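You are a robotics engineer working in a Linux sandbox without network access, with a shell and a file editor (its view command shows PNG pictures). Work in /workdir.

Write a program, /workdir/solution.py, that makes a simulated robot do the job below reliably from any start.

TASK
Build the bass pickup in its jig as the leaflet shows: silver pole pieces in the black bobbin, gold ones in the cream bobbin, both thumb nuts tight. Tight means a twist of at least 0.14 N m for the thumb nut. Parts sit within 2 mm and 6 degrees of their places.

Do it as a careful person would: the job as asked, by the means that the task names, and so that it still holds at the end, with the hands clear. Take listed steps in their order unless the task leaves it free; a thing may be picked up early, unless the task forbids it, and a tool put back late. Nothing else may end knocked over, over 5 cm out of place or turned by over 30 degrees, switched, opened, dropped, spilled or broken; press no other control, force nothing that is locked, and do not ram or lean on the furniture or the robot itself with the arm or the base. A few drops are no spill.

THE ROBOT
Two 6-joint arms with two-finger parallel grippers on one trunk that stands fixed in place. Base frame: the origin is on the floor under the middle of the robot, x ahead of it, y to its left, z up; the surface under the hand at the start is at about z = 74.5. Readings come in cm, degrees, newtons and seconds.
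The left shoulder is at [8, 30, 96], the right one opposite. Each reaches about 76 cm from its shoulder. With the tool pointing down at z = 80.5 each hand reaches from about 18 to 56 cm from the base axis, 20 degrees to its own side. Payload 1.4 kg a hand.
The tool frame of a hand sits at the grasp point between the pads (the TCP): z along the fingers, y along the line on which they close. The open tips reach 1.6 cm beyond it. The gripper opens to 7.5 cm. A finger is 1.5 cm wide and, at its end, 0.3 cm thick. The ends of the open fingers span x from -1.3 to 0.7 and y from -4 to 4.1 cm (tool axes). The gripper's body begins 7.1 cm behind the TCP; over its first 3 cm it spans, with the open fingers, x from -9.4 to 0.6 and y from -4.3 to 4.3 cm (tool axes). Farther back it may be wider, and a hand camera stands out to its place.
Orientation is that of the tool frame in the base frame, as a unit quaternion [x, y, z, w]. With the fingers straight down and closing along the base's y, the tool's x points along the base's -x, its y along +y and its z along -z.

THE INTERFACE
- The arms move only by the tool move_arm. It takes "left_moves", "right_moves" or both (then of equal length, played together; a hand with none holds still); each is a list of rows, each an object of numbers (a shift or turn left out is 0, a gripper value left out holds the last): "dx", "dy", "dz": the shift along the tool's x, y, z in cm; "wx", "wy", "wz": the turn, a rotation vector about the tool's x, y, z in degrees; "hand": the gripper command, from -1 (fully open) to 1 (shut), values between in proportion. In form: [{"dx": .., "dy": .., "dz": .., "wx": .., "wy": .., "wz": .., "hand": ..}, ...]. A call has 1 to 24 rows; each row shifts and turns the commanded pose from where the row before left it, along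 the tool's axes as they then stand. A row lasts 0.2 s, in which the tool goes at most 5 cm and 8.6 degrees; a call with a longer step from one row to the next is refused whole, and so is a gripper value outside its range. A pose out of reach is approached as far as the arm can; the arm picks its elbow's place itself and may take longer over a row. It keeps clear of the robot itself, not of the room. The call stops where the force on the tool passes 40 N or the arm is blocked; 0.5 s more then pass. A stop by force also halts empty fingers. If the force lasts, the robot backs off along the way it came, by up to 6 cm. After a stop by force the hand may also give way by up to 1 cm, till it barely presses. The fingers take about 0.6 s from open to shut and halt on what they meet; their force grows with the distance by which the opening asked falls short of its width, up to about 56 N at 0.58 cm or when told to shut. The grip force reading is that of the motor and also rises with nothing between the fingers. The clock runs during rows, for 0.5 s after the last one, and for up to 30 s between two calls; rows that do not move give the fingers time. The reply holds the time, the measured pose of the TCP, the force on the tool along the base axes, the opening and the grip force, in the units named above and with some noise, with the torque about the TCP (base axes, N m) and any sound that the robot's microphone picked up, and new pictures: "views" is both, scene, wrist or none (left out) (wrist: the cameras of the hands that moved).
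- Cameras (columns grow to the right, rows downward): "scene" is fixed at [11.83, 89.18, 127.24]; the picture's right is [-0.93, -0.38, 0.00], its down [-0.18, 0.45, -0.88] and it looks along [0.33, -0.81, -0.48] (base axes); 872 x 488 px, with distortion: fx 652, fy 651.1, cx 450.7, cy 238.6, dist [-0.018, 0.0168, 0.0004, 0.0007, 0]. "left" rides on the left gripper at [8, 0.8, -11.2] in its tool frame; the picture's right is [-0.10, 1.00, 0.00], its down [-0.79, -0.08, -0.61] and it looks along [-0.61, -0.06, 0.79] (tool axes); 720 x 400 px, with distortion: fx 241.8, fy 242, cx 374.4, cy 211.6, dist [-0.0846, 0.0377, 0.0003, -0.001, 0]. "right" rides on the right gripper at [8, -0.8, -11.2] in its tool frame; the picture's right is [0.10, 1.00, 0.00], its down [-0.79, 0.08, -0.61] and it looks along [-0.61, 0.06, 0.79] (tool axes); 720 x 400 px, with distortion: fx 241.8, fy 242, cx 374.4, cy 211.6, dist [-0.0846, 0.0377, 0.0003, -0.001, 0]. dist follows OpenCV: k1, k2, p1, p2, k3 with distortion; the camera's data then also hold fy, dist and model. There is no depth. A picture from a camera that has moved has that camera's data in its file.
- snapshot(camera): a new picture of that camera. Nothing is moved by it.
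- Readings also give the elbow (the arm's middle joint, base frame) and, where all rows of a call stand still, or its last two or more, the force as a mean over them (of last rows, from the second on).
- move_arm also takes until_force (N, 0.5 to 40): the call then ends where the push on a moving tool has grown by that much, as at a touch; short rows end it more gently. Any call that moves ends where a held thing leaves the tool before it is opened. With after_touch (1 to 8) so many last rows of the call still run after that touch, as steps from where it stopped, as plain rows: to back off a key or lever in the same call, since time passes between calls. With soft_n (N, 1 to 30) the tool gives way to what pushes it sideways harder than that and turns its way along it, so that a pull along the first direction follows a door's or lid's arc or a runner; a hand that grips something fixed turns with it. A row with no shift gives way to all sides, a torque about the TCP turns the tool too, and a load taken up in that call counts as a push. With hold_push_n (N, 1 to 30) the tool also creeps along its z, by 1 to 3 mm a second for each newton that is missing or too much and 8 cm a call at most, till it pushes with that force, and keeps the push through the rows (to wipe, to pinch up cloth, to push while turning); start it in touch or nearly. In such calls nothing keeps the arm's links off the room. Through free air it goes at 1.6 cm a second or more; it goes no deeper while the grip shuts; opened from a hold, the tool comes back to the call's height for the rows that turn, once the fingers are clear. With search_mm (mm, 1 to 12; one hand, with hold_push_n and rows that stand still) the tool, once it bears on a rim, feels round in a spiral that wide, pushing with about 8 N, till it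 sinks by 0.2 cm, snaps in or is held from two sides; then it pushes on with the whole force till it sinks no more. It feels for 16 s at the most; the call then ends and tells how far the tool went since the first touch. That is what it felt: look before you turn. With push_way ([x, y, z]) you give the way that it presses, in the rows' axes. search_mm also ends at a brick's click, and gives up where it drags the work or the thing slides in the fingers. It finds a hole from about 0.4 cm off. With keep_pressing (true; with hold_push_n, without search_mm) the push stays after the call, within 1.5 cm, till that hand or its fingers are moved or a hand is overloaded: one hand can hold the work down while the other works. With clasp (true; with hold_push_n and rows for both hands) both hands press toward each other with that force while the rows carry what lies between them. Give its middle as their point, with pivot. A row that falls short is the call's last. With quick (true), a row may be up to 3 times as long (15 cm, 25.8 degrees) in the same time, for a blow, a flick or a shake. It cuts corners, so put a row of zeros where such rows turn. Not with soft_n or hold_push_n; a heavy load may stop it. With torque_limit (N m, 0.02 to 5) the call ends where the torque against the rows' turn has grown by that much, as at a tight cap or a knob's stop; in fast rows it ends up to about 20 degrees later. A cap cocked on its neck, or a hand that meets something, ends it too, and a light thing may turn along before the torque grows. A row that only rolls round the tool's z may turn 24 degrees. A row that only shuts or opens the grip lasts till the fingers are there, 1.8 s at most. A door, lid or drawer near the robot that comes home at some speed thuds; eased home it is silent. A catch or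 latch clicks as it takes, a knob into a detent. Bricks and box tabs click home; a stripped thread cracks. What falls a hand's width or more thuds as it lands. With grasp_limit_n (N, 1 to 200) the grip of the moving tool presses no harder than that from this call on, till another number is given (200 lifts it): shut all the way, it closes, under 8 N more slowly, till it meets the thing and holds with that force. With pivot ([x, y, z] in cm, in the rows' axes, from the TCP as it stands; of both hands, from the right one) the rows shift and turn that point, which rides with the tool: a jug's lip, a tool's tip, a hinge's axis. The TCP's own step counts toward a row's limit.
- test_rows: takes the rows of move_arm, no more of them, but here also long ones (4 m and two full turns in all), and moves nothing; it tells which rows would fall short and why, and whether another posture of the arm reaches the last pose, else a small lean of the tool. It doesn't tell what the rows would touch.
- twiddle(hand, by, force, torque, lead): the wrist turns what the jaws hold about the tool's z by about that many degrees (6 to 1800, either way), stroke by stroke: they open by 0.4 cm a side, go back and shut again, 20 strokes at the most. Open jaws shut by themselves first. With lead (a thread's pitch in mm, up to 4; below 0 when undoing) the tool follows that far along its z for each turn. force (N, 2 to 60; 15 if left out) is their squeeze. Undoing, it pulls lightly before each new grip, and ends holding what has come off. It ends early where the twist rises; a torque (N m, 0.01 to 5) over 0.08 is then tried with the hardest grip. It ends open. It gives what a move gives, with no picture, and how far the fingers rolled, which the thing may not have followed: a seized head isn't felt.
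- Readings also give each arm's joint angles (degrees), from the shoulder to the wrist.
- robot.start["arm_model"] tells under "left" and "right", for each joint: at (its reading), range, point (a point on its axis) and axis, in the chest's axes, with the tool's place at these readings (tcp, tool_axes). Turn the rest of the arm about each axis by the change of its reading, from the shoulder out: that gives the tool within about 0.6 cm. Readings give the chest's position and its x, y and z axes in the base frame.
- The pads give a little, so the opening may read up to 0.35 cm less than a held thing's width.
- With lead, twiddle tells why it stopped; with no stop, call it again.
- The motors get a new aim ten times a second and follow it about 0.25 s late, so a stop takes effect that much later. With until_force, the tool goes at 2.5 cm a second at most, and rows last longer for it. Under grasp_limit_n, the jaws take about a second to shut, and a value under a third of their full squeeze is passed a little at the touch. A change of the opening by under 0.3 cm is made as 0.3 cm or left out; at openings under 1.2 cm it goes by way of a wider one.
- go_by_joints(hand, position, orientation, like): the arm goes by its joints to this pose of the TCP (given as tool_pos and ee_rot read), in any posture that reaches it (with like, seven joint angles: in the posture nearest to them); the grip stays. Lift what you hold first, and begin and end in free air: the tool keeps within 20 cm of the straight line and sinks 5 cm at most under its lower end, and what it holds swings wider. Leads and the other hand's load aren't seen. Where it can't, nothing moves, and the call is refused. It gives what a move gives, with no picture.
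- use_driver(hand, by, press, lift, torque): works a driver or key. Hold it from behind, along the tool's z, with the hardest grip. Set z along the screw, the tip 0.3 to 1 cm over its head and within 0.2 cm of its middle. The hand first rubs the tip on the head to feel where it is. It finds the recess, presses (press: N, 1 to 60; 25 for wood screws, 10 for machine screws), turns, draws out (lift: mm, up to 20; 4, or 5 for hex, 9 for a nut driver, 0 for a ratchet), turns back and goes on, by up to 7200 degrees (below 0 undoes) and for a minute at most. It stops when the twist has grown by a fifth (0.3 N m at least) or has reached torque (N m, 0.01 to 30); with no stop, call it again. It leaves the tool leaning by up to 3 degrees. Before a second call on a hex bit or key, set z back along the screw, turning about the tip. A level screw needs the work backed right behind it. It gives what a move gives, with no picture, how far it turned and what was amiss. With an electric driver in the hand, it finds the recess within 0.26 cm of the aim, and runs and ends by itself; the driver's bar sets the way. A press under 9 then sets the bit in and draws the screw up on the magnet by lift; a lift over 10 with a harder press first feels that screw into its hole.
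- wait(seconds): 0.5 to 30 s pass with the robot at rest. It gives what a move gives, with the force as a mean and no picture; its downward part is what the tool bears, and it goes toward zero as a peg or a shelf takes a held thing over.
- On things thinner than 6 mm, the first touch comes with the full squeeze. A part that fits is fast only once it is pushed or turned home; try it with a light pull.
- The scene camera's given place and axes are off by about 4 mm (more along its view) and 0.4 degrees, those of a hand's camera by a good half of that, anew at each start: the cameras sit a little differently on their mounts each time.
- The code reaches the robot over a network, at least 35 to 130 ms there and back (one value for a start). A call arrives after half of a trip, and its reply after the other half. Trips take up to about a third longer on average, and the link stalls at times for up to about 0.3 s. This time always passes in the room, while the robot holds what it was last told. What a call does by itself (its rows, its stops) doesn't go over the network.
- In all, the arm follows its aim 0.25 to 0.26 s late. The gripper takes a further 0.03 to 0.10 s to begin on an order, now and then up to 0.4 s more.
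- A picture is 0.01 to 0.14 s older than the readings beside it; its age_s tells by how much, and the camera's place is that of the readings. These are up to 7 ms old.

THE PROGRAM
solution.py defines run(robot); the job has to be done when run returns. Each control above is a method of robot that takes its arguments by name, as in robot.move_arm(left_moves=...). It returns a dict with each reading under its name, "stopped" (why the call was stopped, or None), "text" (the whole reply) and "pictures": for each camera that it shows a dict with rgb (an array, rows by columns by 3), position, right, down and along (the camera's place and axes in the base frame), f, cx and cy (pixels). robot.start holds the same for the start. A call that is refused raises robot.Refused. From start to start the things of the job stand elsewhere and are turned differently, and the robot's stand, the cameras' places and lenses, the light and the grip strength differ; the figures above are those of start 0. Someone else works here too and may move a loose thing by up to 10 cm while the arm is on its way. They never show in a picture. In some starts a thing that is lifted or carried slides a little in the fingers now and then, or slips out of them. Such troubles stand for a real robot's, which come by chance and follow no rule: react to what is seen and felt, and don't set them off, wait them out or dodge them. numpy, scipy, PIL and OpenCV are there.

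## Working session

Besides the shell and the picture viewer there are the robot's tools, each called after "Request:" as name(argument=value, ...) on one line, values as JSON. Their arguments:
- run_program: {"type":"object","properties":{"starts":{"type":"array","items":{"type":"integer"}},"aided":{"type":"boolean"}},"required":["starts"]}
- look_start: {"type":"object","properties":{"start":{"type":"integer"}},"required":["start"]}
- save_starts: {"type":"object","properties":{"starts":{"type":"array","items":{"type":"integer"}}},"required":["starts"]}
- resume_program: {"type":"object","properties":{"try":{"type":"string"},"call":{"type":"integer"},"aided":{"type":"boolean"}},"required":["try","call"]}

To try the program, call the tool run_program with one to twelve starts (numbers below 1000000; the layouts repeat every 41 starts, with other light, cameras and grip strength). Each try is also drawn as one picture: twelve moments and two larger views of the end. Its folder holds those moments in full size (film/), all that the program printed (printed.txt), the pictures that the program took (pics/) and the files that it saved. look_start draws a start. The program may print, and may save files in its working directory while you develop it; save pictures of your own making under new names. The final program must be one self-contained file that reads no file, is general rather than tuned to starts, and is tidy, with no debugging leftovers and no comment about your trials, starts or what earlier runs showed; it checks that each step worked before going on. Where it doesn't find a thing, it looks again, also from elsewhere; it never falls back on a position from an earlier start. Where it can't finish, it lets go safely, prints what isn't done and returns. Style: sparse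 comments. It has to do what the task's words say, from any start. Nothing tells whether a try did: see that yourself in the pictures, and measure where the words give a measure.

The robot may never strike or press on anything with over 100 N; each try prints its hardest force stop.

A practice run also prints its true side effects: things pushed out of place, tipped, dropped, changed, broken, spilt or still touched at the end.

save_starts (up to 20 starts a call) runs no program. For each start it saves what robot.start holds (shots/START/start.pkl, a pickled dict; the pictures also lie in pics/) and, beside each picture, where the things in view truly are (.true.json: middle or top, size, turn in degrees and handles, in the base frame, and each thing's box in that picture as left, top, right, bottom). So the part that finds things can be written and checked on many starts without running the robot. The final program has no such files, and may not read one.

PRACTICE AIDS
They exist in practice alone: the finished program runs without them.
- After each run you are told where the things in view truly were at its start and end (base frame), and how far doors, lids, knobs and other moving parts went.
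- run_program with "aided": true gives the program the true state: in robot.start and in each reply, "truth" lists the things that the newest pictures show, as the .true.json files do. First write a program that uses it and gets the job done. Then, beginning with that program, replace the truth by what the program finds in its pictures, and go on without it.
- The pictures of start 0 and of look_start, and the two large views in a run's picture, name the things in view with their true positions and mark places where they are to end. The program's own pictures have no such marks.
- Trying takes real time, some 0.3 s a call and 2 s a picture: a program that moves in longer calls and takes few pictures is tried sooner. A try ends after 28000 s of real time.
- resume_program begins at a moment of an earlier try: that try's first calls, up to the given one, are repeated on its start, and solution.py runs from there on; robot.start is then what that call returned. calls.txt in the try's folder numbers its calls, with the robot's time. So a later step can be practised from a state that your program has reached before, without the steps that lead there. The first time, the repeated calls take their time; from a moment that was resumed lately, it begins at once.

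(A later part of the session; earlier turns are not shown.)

View /workdir/tmp/m.png

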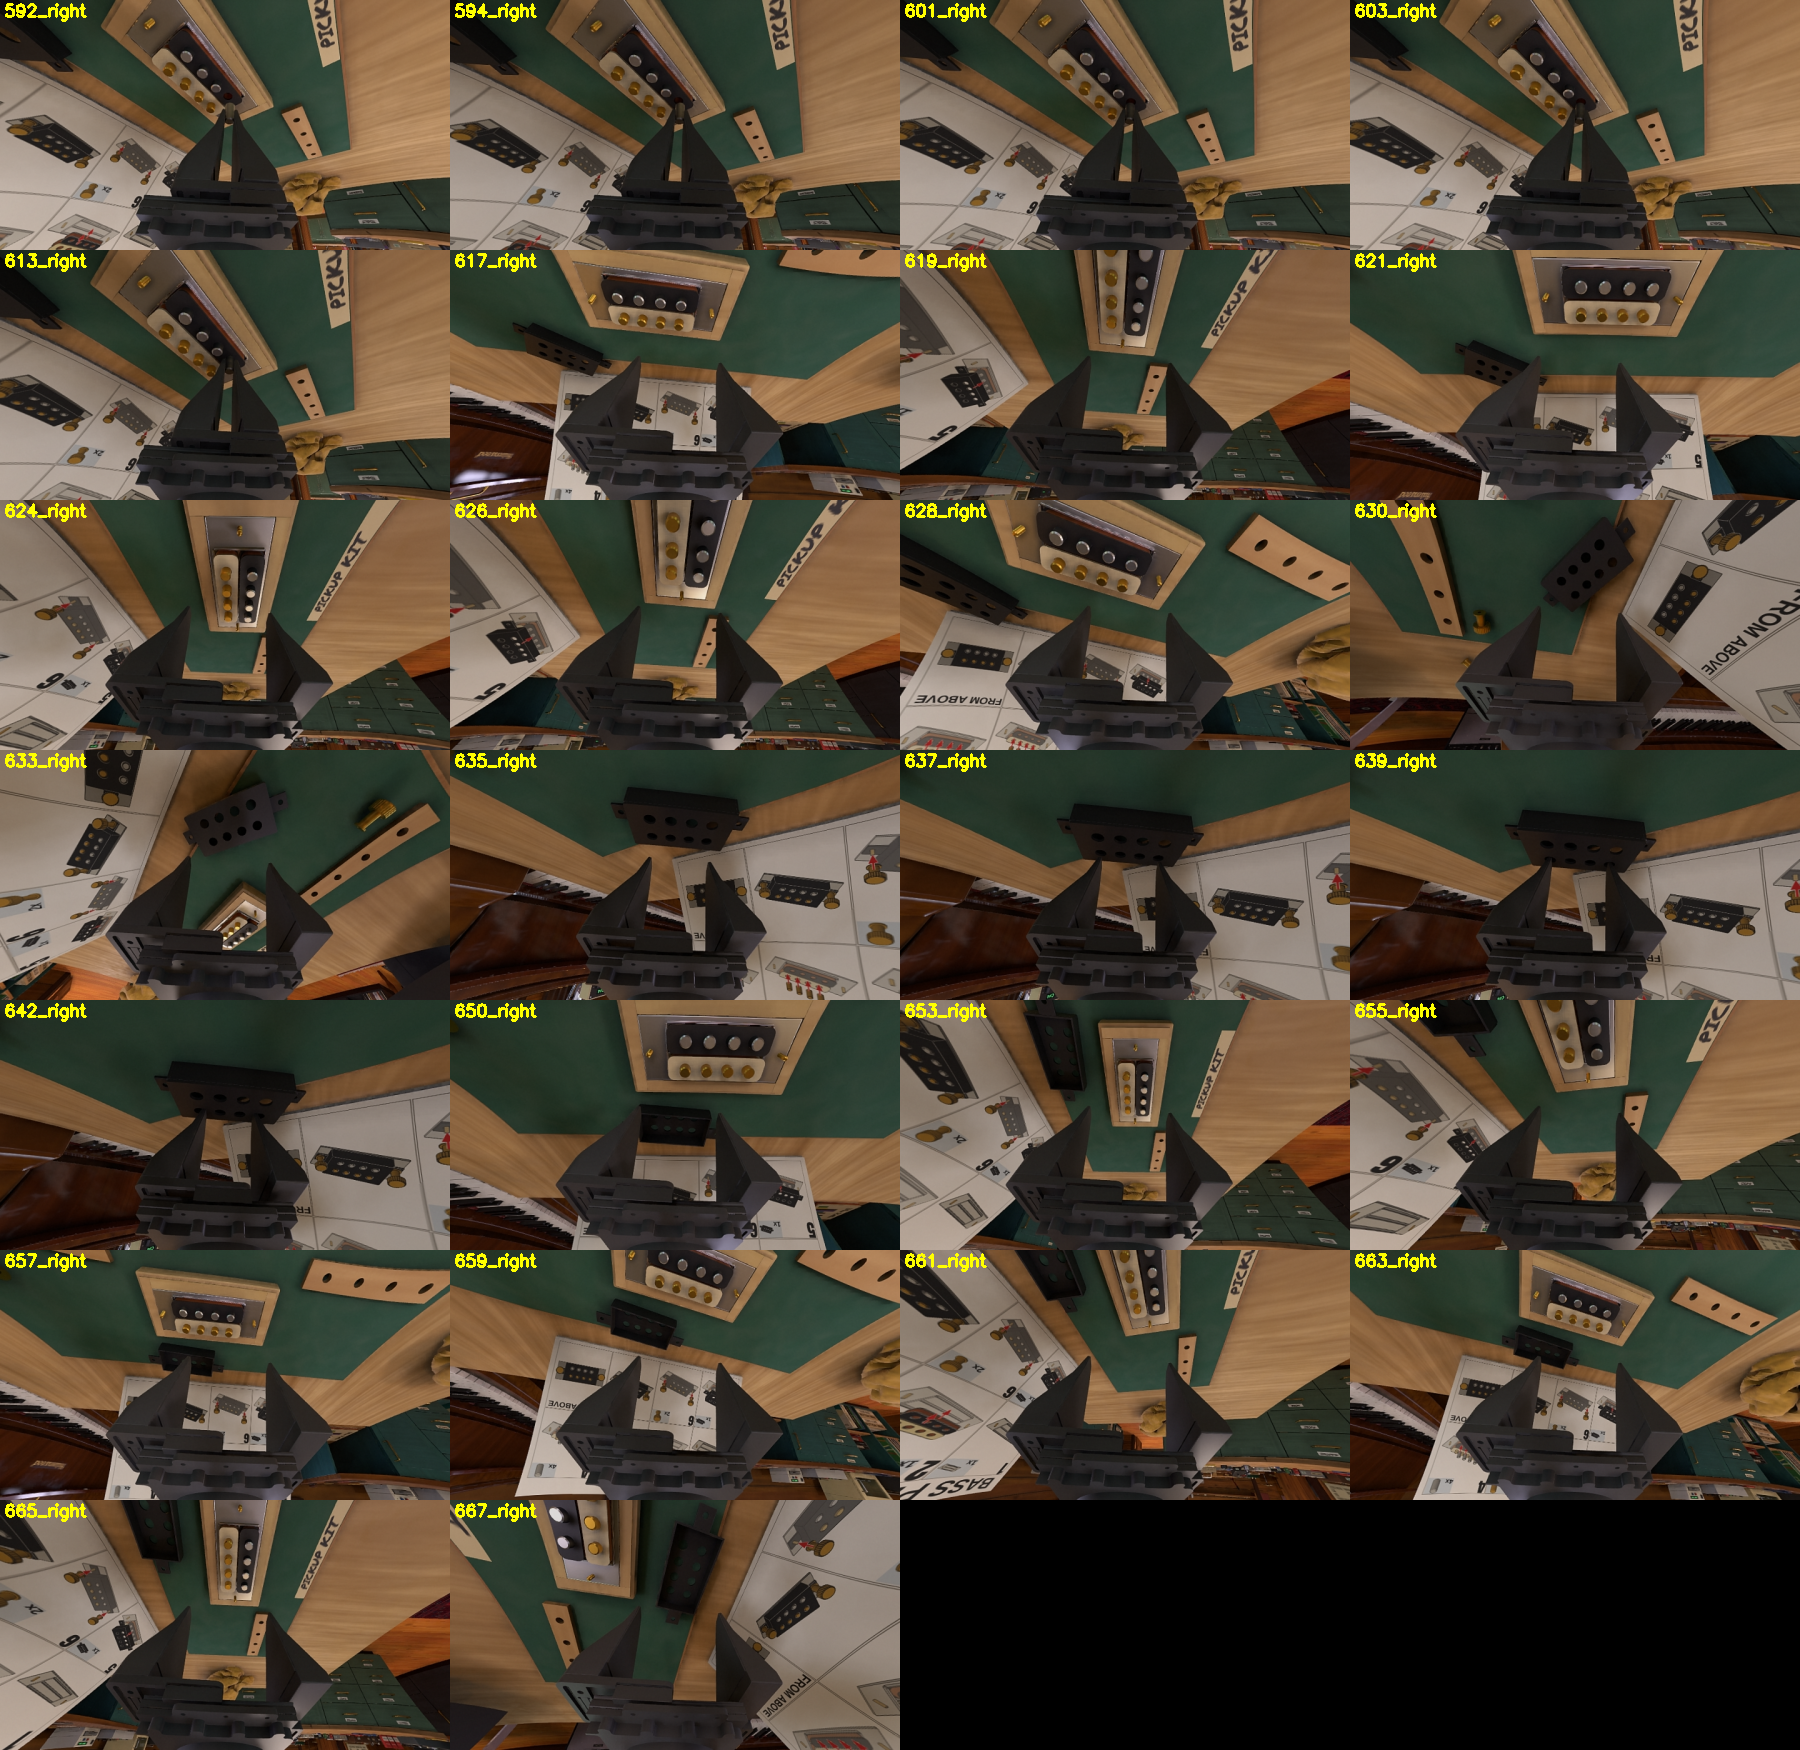

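```bash
cd /workdir; cat src/plan.py; cat src/shapes.py
```

```text
from detect import *


def turns(axis, angles):
    return np.array([frame(rot(np.multiply(axis, a))) for a in angles])


def on_pad(P):
    """Whether points (tool axes) lie on the inner face of a finger."""
    return (P[..., 2] < 1.6) & (P[..., 2] > -1.5) & (P[..., 0] < 0.65) & (P[..., 0] > np.interp(-P[..., 2], -SECTIONS[0], SECTIONS[1]))


class Grasps:
    """Ways to hold a part, and the turns that leave it looking the same.

    Each has a tool pose in the part's frame, a width, a cost, and the step (tool axes) that draws the fingers out of holes.
    """

    def __init__(self, rows, alike):
        self.poses, self.widths, self.costs, self.exits = (np.array(column) for column in zip(*rows))
        self.alike = alike


def round_grasps(width, span, heights, deepest, leans):
    """The pads lie along the axis, between the ends of span; the tips reach no more than deepest past it if the part lies."""
    axis = np.outer(np.linspace(*span, 40), [0, 0, 1])
    for lean in leans:
        R = tool(0, lean)
        pad, way = R @ [0, 0, 1.05], np.sign(lean)
        past = (way * (FINGER_POINTS @ R.T - pad)[:, 0]).max()
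        for back in [0.0] + [past - deepest] * int(20 < abs(lean) < 160 and past > deepest + 0.05):
            for height in heights:
                G = frame(R, np.array([-way * back, 0, height]) - pad)
                touch = on_pad(move(inv(G), axis)).mean() * (span[1] - span[0])
                if touch > 0.45:
                    yield G, width, 2.5 * max(1.0 - touch, 0) + back, np.zeros(3)


def rough_grasps(width, span, heights):
    """Pinches by the pads' margins, for tight places, and at a slant that the part gives way to, for far ones."""
    axis = np.outer(np.linspace(*span, 20), [0, 0, 1])
    for lean, back, height, slant in np.r_[lattice(range(-90, 91, 10), (-0.8, -0.55, -0.3, 0.3, 0.55, 0.8), heights, [0]),
                                           lattice(range(40, 66, 5), (0, -0.3), heights, (-40, -28, 28, 40))]:
        R = tool(0, lean)
        G = frame(R, np.array([back, 0, 0]) - R @ [0, 0, 1.05])
        touch = min(on_pad(move(inv(G), axis + (x, 0, -height))).mean() for x in (-0.15, 0.15)) * (span[1] - span[0])
        if touch > 0.25:
            yield frame(rot([slant, 0, 0]), (0, 0, height)) @ G, width, 2.5 * max(1.0 - touch, 0) + abs(slant) / 20, np.zeros(3)


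def end_grasps(length, offsets):
    """The pads close on the ends of a round part that lies."""
    for way, offset in lattice((1, -1), offsets):
        R = rot([90 * way, 0, 0])
        yield frame(R, -R @ [offset, 0, 1.35]), length, 0.5 + abs(offset), np.zeros(3)


def side_grasps(across, bottom):
    """The pads close across the width."""
    for lean, offset in lattice(np.arange(-52.5, 53, 7.5), (0, 1.5, -1.5, 3, -3)):
        R = tool(90, lean)
        G = frame(R, (0, offset - (R @ [0, 0, 1.2])[1], bottom - (FINGER_POINTS @ R.T)[:, 2].min()))
        yield G, across, abs(lean) / 60 + (offset / 2.2) ** 2, np.zeros(3)


def face_grasps():
    """The pads close on the faces of a bobbin that stands on its side with its x upward."""
    for G, width, cost, step in side_grasps(1.3, 0.1):
        for turn in HALF_TURN:
            yield frame(LYING) @ turn @ G, width, cost, step


def corner_in_hole(lean):
    """Where a finger's front corner gets to in a hole, from the middle of its mouth."""
    slope = math.tan(math.radians(lean))
    depth = min(0.4, 0.95 / (slope + 1 / slope))
    return np.array([depth * (slope - 1 / slope) / 2, 0, -depth])


def hole_grasps(top, rows):
    """The front corners of the fingers dip into the outer holes of a row and pinch what lies between them."""
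    for lean, x in lattice((20, 25, 30, 35, 40, 44, 47, 49, 51, 54), rows):
        R, corner = tool(0, lean), corner_in_hole(lean)
        yield frame(R, corner + (x, 0, top) - R @ FINGER_CORNER), 4.7, 4 * (0.4 + corner[2]), R.T @ [0, 0, 0.9]


def wall_grasps(holes, heading, distance, slants):
    """One corner dips into a hole, and the other one lies lower, outside the wall at this heading and distance from it."""
    for lean, slant, side in lattice(range(25, 56, 5), slants, (1, -1)):
        R, corner, tilt = tool(0, lean), corner_in_hole(lean), rot([-side * slant, 0, 0])
        width = round((distance - 0.3 + 0.4 * abs(tilt[1, 2])) / tilt[1, 1], 1)
        G = frame(tilt, (0, 0.3 * side, 0.035 * max(slant - 30, 0))) @ frame(R, corner + (0, side * width / 2, 0) - R @ FINGER_CORNER)
        for hole in holes:
            yield frame(rot([0, 0, heading - 90 * side]), hole) @ G, width, 1.5 + 4 * (0.4 + corner[2]) + slant / 20, R.T @ [0, 0, 0.9]


SPINS, HALF_TURN = turns([0, 0, 1], range(0, 360, 10)), turns([0, 0, 1], (0, 180))
BOTH_ENDS = turns([0, 1, 0], (0, 180))
GRASPS = {"pole": Grasps([*round_grasps(0.95, (-1.0, 1.0), (-0.1, 0.3, 0.6, 0.9, 1.2), 0.38, range(-90, 91, 5)), *end_grasps(2.2, [0])],
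                         (BOTH_ENDS[:, None] @ SPINS).reshape(-1, 4, 4)),
          "nut": Grasps([*round_grasps(2.15, (0.5, 1.5), (0.7, 0.95, 1.2, 1.5), 0.8, range(-175, 181, 5)), *end_grasps(3.0, (0, 0.6, -0.7))], SPINS),
          "bobbin": Grasps([*side_grasps(2.2, -0.3), *hole_grasps(0.65, [0])], (BOTH_ENDS[:, None] @ HALF_TURN).reshape(-1, 4, 4)),
          "cover": Grasps([*side_grasps(5.35, -0.1), *hole_grasps(1.05, [ROW, -ROW])], HALF_TURN)}
ROUGH_GRASPS = {"pole": Grasps([*rough_grasps(0.95, (-1.0, 1.0), (0.1, 0.6, 1.0)), *end_grasps(2.2, (-0.7, -0.4, 0.4, 0.65))], GRASPS["pole"].alike),
                "nut": Grasps([*rough_grasps(2.15, (0.5, 1.5), (0.8, 1.3)), *end_grasps(3.0, (-1.0, 0.8))], SPINS),
                "bobbin": Grasps([*side_grasps(2.2, -0.3), *hole_grasps(0.65, [0]), *wall_grasps([(0, 2.85, 0.65)], 90, 1.56, (0, 12, 23)),
                                  *wall_grasps(lattice([0], HOLE_ROW, [0.65]), 0, 1.1, (15, 23, 29, 35))], GRASPS["bobbin"].alike),
                "cover": Grasps([*side_grasps(5.35, -0.1), *hole_grasps(1.05, [ROW, -ROW]),
                                 *wall_grasps(lattice([ROW], HOLE_ROW, [1.05]), 0, 1.5, (15, 30))], HALF_TURN)}
FACE_GRASPS = Grasps(face_grasps(), np.eye(4)[None])


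def all_costs(arm, room, grasps, at, spare=0.7, least=0.04, steep=3):
    """The costs and the tool's poses for a part at this pose, by the part's turns and the grasps; steep weighs the need to see it from above."""
    T = at @ grasps.alike[:, None] @ grasps.poses
    cost = np.where((T[..., 2, 2] < -0.4) & (np.abs(T[..., 2, 1]) < 0.75), 0.0, np.inf)
    on = np.isfinite(cost)
    sight = unit(placed(T[on], arm.mount[None, :3, 3])[:, 0] - at[:3, 3])[:, 2]
    cost[on] = arm.strain(T[on]) + 3 * T[on][:, 2, 1] ** 2 + 2 * np.maximum(T[on][:, 2, 2] + 0.85, 0) + steep * np.maximum(0.7 - sight, 0) ** 2
    for width in np.unique(grasps.widths):
        on = (cost < 12) & (grasps.widths == width)
        if on.any():
            cost[on] += room.crowding(T[on], width, spare, least)
    return np.where(cost < 12, cost, np.inf), T


def reach_costs(*args, **options):
    """The least cost of each grasp, and the tool's pose for it."""
    cost, T = all_costs(*args, **options)
    best = cost.argmin(0), np.arange(cost.shape[1])
    return cost[best], T[best]


def pushers(in_hole):
    """Poses of the shut fingers that push along x, with a flat side or with a corner in a hole, and their costs. The origin is at the part's top."""
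    headings, depths = (range(0, 360, 15), (0.15, 0.22, 0.3)) if in_hole else ((90, -90), (0.7, 1.0))
    heading, lean, roll, depth = lattice(headings, range(36, 65, 4), range(-110, 111, 10), depths).T
    T = hinge(2, heading, 0) @ hinge(1, -lean, 0) @ frame(DOWN) @ hinge(2, roll, 0)
    P = placed(T, TIP_POINTS)
    height = (P[..., 2] - P[..., 2].min(1, keepdims=True)) / depth[:, None]
    front, low_front = (np.where(height < h, P[..., 0], -np.inf) for h in (1.0, 0.4))
    ramp = (front.max(1) - low_front.max(1)) / (0.6 * depth)
    share = (height < 1 if in_hole else np.exp((front - front.max(1, keepdims=True)) / 0.08))[..., None]
    T[:, :3, 3] = -np.c_[((P * share).sum(1) / share.sum(1))[:, :2], P[..., 2].min(1) + depth]
    width = (np.linalg.norm(placed(T, TIP_POINTS)[..., :2], axis=-1) * (height < 1)).max(1)
    cost = lean / 40 + 2 * ramp + 3 * (1 - depth / depth.max())
    order = [k for k in np.argsort(cost) if (ramp[k] < 1 and width[k] < 0.55 if in_hole else ramp[k] < 0.2)]
    _, first = np.unique(np.c_[heading, lean, np.round(roll / 90), depth * (not in_hole)][order], axis=0, return_index=True)
    return T[order][first], cost[order][first]


PUSHERS = {in_hole: pushers(in_hole) for in_hole in (False, True)}


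def slide(shape, turn, fingers, spots, normals):
    """The places and turns, all as complex numbers, of a flat part that fingers push along x; without normals the spots are holes."""
    place, inertia, track = 0 * turn, (0.55 * shape.radius) ** 2, []
    for k, finger in enumerate(np.linspace(fingers[0], fingers[-1], 6 * len(fingers) - 5)):
        P = (place - finger)[:, None] + turn[:, None] * spots
        depth = np.where((np.abs(P.imag) < 0.7) & (P.real > -0.6), np.maximum(-P.real, 0), 0)
        across = 1j * turn * spots[depth.argmax(1)]
        inward, friction = (1, np.pi) if normals is None else (-turn * normals[depth.argmax(1)], 0.45)
        force = 1 - across * across.real / (inertia + np.abs(across) ** 2)
        force = inward * np.exp(1j * np.angle(force / inward).clip(-friction, friction))
        spin = (force * across.conj()).real / inertia
        amount = depth.max(1) * np.real(inward) / np.maximum(((force + spin * across) / inward).real, 0.1)
        place, turn = place + amount * force, turn * np.exp(1j * amount * spin)
        track += [(place, turn)] * (k % 6 == 0)
    return np.array(track).transpose(1, 2, 0)


def slides(room, shape, T, in_hole):
    """Lines along which a flat part can be pushed. Gives, step by step, the frames on them, the part's poses and the risks."""
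    T = max(T @ GRASPS[shape.name].alike, key=lambda T: T[2, 2])
    body, holes = shape.solids[0], np.array([rim[:, 0].mean(0) for rim, _ in shape.holes if rim[0, 0, 2] > 0])
    foot = shape.points[shape.points[:, 2] < body.z0 + 0.01]
    level, flat = move(T, foot)[:, 2].min(), np.array([1, 1j, 0])
    heading, lane = lattice(range(0, 360, 10), range(len(holes)) if in_hole else np.arange(-4.5, 4.6, 0.75)).T
    turn = np.exp(1j * (math.atan2(-T[0, 1], T[1, 1]) - np.radians(heading)))
    if in_hole:
        spots, normals, start = holes @ flat, None, turn * (holes @ flat)[lane]
    else:
        spots, normals = body.rim @ flat, body.normal @ flat
        P = turn[:, None] * spots
        start = 1j * lane + np.where(np.abs(P.imag - lane[:, None]) < 1.5, P.real, 0).min(1) - 0.6
    fingers = start + np.arange(11)[:, None] * (2.0 if in_hole else 1.0)
    (place, turned), (other_place, other_turn) = (slide(shape, turn, fingers + miss, spots, normals) for miss in (0.25j, -0.25j))
    ways = hinge(2, heading[:, None], (*T[:2, 3], level - body.z0))
    frames = ways @ hinge(2, 0 * place.real, np.dstack([fingers.T.real, fingers.T.imag, 0 * place.real + body.z1]))
    poses = ways @ hinge(2, np.angle(turned, deg=True), np.dstack([place.real, place.imag, 0 * place.real]))
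    if in_hole:
        frames[:, 0, :3, 3] = move(T, holes[lane])
    feet = [foot - inset * unit(foot * [4, 1, 0]) for inset in (0.3, 0.5, 0.7, 0.9)]
    core = next((P for P in feet if room.gaps(poses[0, 0], P, [0])[0] > -0.3), feet[-1])
    blocked = (room.gaps(poses, core, [0])[0] < -0.3) | (support(poses[..., 0, 3], poses[..., 1, 3]) < level - 0.3)
    risk = np.maximum.accumulate(np.where(blocked, np.inf, 1.5 * (room.gaps(poses, foot, [2])[0] < -1.1)), 1)
    risk += 0.04 * np.abs(place) + 0.45 * (np.abs(place - other_place) + 3 * np.abs(turned - other_turn))
    return frames, poses, np.where(np.abs(place) + 3 * np.abs(turned - turn[:, None]) > 1.2, risk, np.inf)
from arm import *
from scipy.spatial import ConvexHull


class Prism:
    """An upright prism with a rounded rectangle for its section."""

    def __init__(self, hx, hy, r, z0, z1, bevel=0.0, step=0.3):
        self.core, self.r, self.z0, self.z1, self.bevel = np.array([hx - r, hy - r]), r, z0, z1, bevel
        P, N, n = [], [], max(2, round(r * 1.57 / min(step, 0.45 * r)))
        corners = self.core * [(1, 1), (-1, 1), (-1, -1), (1, -1), (1, 1)]
        for k in range(4):
            for a in np.pi / 2 * (k + (np.arange(n) + 0.5) / n):
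                N.append((math.cos(a), math.sin(a)))
                P.append(corners[k])
            m = round(np.linalg.norm(corners[k + 1] - corners[k]) / step)
            for t in (np.arange(m) + 0.5) / max(m, 1):
                N.append((-math.sin(np.pi / 2 * k), math.cos(np.pi / 2 * k)))
                P.append(corners[k] + t * (corners[k + 1] - corners[k]))
        self.normal = np.c_[N, np.zeros(len(N))]
        self.rim = np.c_[P, np.zeros(len(N))] + r * self.normal
        self.points = np.concatenate([self.rim + [0, 0, z0], self.rim + [0, 0, z1]])

    def across(self, P):
        d = np.abs(P[..., :2]) - self.core
        return np.linalg.norm(np.maximum(d, 0), axis=-1) + np.minimum(d.max(-1), 0) - self.r

    def distance(self, P):
        a, b = self.across(P), np.maximum(self.z0 - P[..., 2], P[..., 2] - self.z1)
        return np.hypot(np.maximum(a, 0), np.maximum(b, 0)) + np.minimum(np.maximum(a, b), 0)

    def outline(self, eye, creases=False):
        """The silhouette, and with creases the rim between the side and the end that faces the eye."""
        facing = ((eye - self.rim) * self.normal).sum(1) > 0
        along = self.normal[:, [1, 0, 2]] * [-1, 1, 0]
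        out = []
        for z, s in ((self.z0, -1), (self.z1, 1)):
            rim, slant = self.rim + [0, 0, z], unit(self.normal + [0, 0, s])
            grazing = unit(np.cross(along, eye - rim))
            grazing *= np.sign((grazing * slant).sum(1))[:, None]
            core = rim - self.bevel * (self.normal + [0, 0, s])
            on = facing != ((eye[2] - z) * s > 0)
            out.append(np.stack([core + self.bevel * grazing, along, slant], 1)[on])
            if creases and unit(eye - [0, 0, z])[2] * s > 0.25:
                out.append(np.stack([core + self.bevel * self.normal, along, self.normal], 1)[facing & ~on])
        if self.z1 - self.z0 > 0.5:
            for corner in np.unique(self.core * [(1, 1), (-1, 1), (-1, -1), (1, -1)], axis=0):
                d = eye[:2] - corner
                for s in (1, -1):
                    a = math.atan2(d[1], d[0]) + s * math.acos(self.r / max(np.linalg.norm(d), self.r))
                    n = np.array([math.cos(a), math.sin(a)])
                    if (n * corner >= 0).all():
                        p = corner + self.r * n
                        out.append(segment((*p, self.z0), (*p, self.z1), (*n, 0), 0.2))
        return np.concatenate(out)

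    def skin(self, step):
        """Points of the surface, each with its outward normal times its share of the area."""
        half, height = self.core + self.r, self.z1 - self.z0
        n = np.maximum(np.round(2 * half / step), 3)
        cap = lattice(*((np.arange(k) + 0.5) / k * 2 * h - h for k, h in zip(n, half)))
        cap = cap[self.across(cap) < 0]
        area = (4 * half.prod() - (4 - np.pi) * self.r ** 2) / len(cap)
        rows = [(*p, z, 0, 0, s * area) for p in cap for z, s in ((self.z0, -1), (self.z1, 1))]
        gap = np.linalg.norm(np.roll(self.rim, 1, 0) - np.roll(self.rim, -1, 0), axis=1) / 2
        along, levels = np.cumsum(gap), max(1, round(height / step))
        count = max(8, round(along[-1] / step))
        for level in range(levels):
            for k in np.searchsorted(along, (np.arange(count) + 0.25 + level % 2 / 2) / count * along[-1]):
                rows.append((*self.rim[k, :2], self.z0 + (level + 0.5) / levels * height, *self.normal[k] * along[-1] * height / count / levels))
        return np.array(rows)

    def hides(self, eye, P):
        d = unit(eye - P)
        dz = np.where(np.abs(d[:, 2]) < 1e-6, 1e-6, d[:, 2])
        t = np.sort(np.clip((np.array([self.z0 + 0.01, self.z1 - 0.01]) - P[:, 2:]) / dz[:, None], 0, 2 * (self.core.max() + self.r) + 1), 1)
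        steps = t[:, :1] + (t[:, 1:] - t[:, :1]) * np.linspace(0, 1, 8)
        return (t[:, 1] > t[:, 0]) & (self.across(P[:, None] + steps[..., None] * d[:, None]).min(1) < -0.02)


class Shape:
    def __init__(self, name, solids, holes=(), creases=False, details=None):
        self.name, self.solids, self.details = name, solids, details or solids
        self.holes = [(circle(c, r, 12, -1), np.sign(side)) for c, r, side in holes]
        self.creases = creases
        self.points = np.concatenate([s.points for s in solids])
        self.size = np.ptp(self.points, axis=0)
        self.radius = np.linalg.norm(self.points, axis=1).max()
        skin = np.concatenate([s.skin(0.3 + 0.08 * self.radius) for s in solids])
        self.skin = skin[np.min([s.distance(skin[:, :3] + 0.05 * unit(skin[:, 3:])) for s in solids], 0) > 0]

    def distance(self, P):
        return np.min([s.distance(P) for s in self.solids], 0)

    def edges(self, eye):
        """The edges that an eye at this place sees."""
        E = [s.outline(eye, self.creases and k == 0) for k, s in enumerate(self.details)]
        E += [h for h, side in self.holes if unit(eye - h[0, 0])[2] * side > 0.25]
        E = np.concatenate(E)
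        if len(self.details) > 1:
            E = E[~np.any([s.hides(eye, E[:, 0]) for s in self.details], 0)]
        return E


HOLE_ROW, ROW, STUD = (-2.85, -0.95, 0.95, 2.85), 1.19, 6.05
POLE = Shape("pole", [Prism(0.46, 0.46, 0.46, -1.1, 1.1, 0.14, 0.15)], creases=True)
NUT = Shape("nut", [Prism(1.06, 1.06, 1.06, 0.51, 1.5, 0.04), Prism(0.48, 0.48, 0.48, -1.24, 0.51), Prism(0.72, 0.72, 0.72, -1.49, -1.24)],
            [((0, 0, -1.49), 0.2, -1)], creases=True)
BOBBIN = Shape("bobbin", [Prism(1.1, 4.41, 0.6, -0.65, 0.65)], [((0, y, 0.64 * s), 0.48, s) for y in HOLE_ROW for s in (1, -1)],
               details=[Prism(1.1, 4.41, 0.6, 0.47, 0.64), Prism(1.1, 4.41, 0.6, -0.64, -0.47), Prism(1.02, 4.33, 0.7, -0.47, 0.47)])
COVER = Shape("cover", [Prism(2.7, 4.88, 0.2, -1.0, 1.08, 0.05), Prism(0.9, 6.9, 0.22, -1.0, -0.74)],
              [((x, y, 1.08), 0.51, 1) for y in HOLE_ROW for x in (ROW, -ROW)] + [((0, y, -0.74), 0.26, 1) for y in (STUD, -STUD)])
STUD_POST = Shape("stud", [Prism(0.2, 0.2, 0.2, -0.65, 0.65, 0.08)])
RAILS_AT = Shape("rails", [Prism(2.5, 4.6, 0.05, -0.1, 0.38)]), frame(None, (0, 0, PLATE))


def hull_planes(points):
    return np.unique(ConvexHull(points).equations.round(4), axis=0)


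FINGER_PLANES = hull_planes(np.r_[FINGER, FINGER[3:] + [0, 0.25, 0], [(0.8, 2.8, -6.5), (0.8, 0.3, -6.5), (-9, 0.3, -6.5)]])
BODY_PLANES = hull_planes([(x, y, z) for x in (-9.4, 0.8) for y in (-6.6, 6.6) for z in (-6.0, -10.0)])


def behind(planes, eye, P, grow=0.0):
    """Whether the convex solid lies between the eye and each point."""
    a, b = planes[:, :3] @ eye + planes[:, 3] - grow, P @ planes[:, :3].T + planes[:, 3] - grow
    t = a / np.where(np.abs(a - b) < 1e-9, 1e-9, a - b)
    near, far = np.where(a > b, t, 0).max(1), np.where(a < b, t, 1).min(1)
    return (np.maximum(near, 0) < np.minimum(far, 1)) & ~((a > 0) & (b > 0)).any(1)


def behind_hand(tool_pose, width, eye, P, grow=0.08):
    back = inv(tool_pose)
    eye, P = move(back, eye), move(back, P)
    hidden = behind(BODY_PLANES, eye, P)
    for s in (1, -1):
        hidden |= behind(FINGER_PLANES, eye * [1, s, 1] - [0, width / 2, 0], P * [1, s, 1] - [0, width / 2, 0], grow)
    return hidden


def visible_edges(shape, T, view, others=()):
    eye = view.T[:3, 3]
    E = shape.edges(move(inv(T), eye))
    W = np.stack([move(T, E[:, 0]), E[:, 1] @ T[:3, :3].T, E[:, 2] @ T[:3, :3].T], 1)
    uv, n, ok = in_picture(view, W)
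    for tool_pose, width in view.hands:
        ok &= ~behind_hand(tool_pose, width, eye, W[:, 0])
    for lo, hi in RACKS + [BOARD, JIG]:
        ok &= ~hits_box(eye, W[:, 0] + [0, 0, 0.1], lo, hi)
    for other, at in others:
        back = inv(at)
        for solid in other.solids:
            ok &= ~solid.hides(move(back, eye), move(back, W[:, 0]))
    return E[ok, 0], uv[ok], n[ok]


def edge_scores(shape, poses, views, others=()):
    """How well each pose lies on edges in the views; the first pose decides which edges are in sight."""
    total = np.zeros(len(poses))
    for view in views:
        P, _, n = visible_edges(shape, poses[0], view, others)
        if len(P):
            every = slice(None, None, 1 + len(P) // 120)
            uv, n = view.project(np.float32(placed(poses, P[every]))), 1.3 * n[every]
            step = np.linalg.norm(view.sample(view.img, uv + n) - view.sample(view.img, uv - n), axis=-1)
            total += (step / (step + 15)).mean(1) * len(P)
    return total


def fit_part(shape, T, spread, views, reach, others=()):
    """Moves a part's pose onto its edges in the views. Gives the pose, its covariance and the share of edges found.

    The spread is over turns and shifts along the outer axes; reach is how far off the pose may be, in cm.
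    """
    prior, x, share = np.linalg.inv(spread), np.zeros(6), 0.0
    H = prior
    for r in [r for r in (1.0, 0.65, 0.42, 0.28, 0.18) if r < 1.25 * reach] + [0.12, 0.1]:
        found, total = [], 0
        for view in views:
            P, uv, n = visible_edges(shape, shifted(T, x), view, others)
            if len(P):
                pixels = max(1.5, r * view.f[0] / np.linalg.norm(T[:3, 3] - view.T[:3, 3]))
                off, contrast = seek(view, uv, n, pixels, least=5.0)
                on = contrast > 0
                found.append((view, P[on], (uv + off[:, None] * n)[on], n[on], contrast[on] / (contrast[on] + 10), pixels))
                total += len(P)
        if sum(len(f[1]) for f in found) < 6:
            return shifted(T, x), spread, 0.0

        def misses(x):
            at = shifted(T, x)
            return np.concatenate([((view.project(move(at, P)) - q) * n).sum(1) for view, P, q, n, _, _ in found])

        trust = np.concatenate([f[4] for f in found])
        pixels = np.concatenate([np.full(len(f[1]), f[5]) for f in found])
        for scale in (0.6, 0.35, 0.25):
            e = misses(x)
            J = np.stack([misses(x + d) - e for d in 0.002 * np.eye(6)], 1) / 0.002
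            w = trust / (1 + (e / (scale * pixels)) ** 2) / np.maximum(1.0, pixels / 2)
            H = J.T @ (J * w[:, None]) + prior
            x = x - np.linalg.solve(H, J.T @ (w * e) + prior @ x)
        share = (trust * np.exp(-(misses(x) / 0.7) ** 2)).sum() / total
    return shifted(T, x), np.linalg.inv(H), share
```

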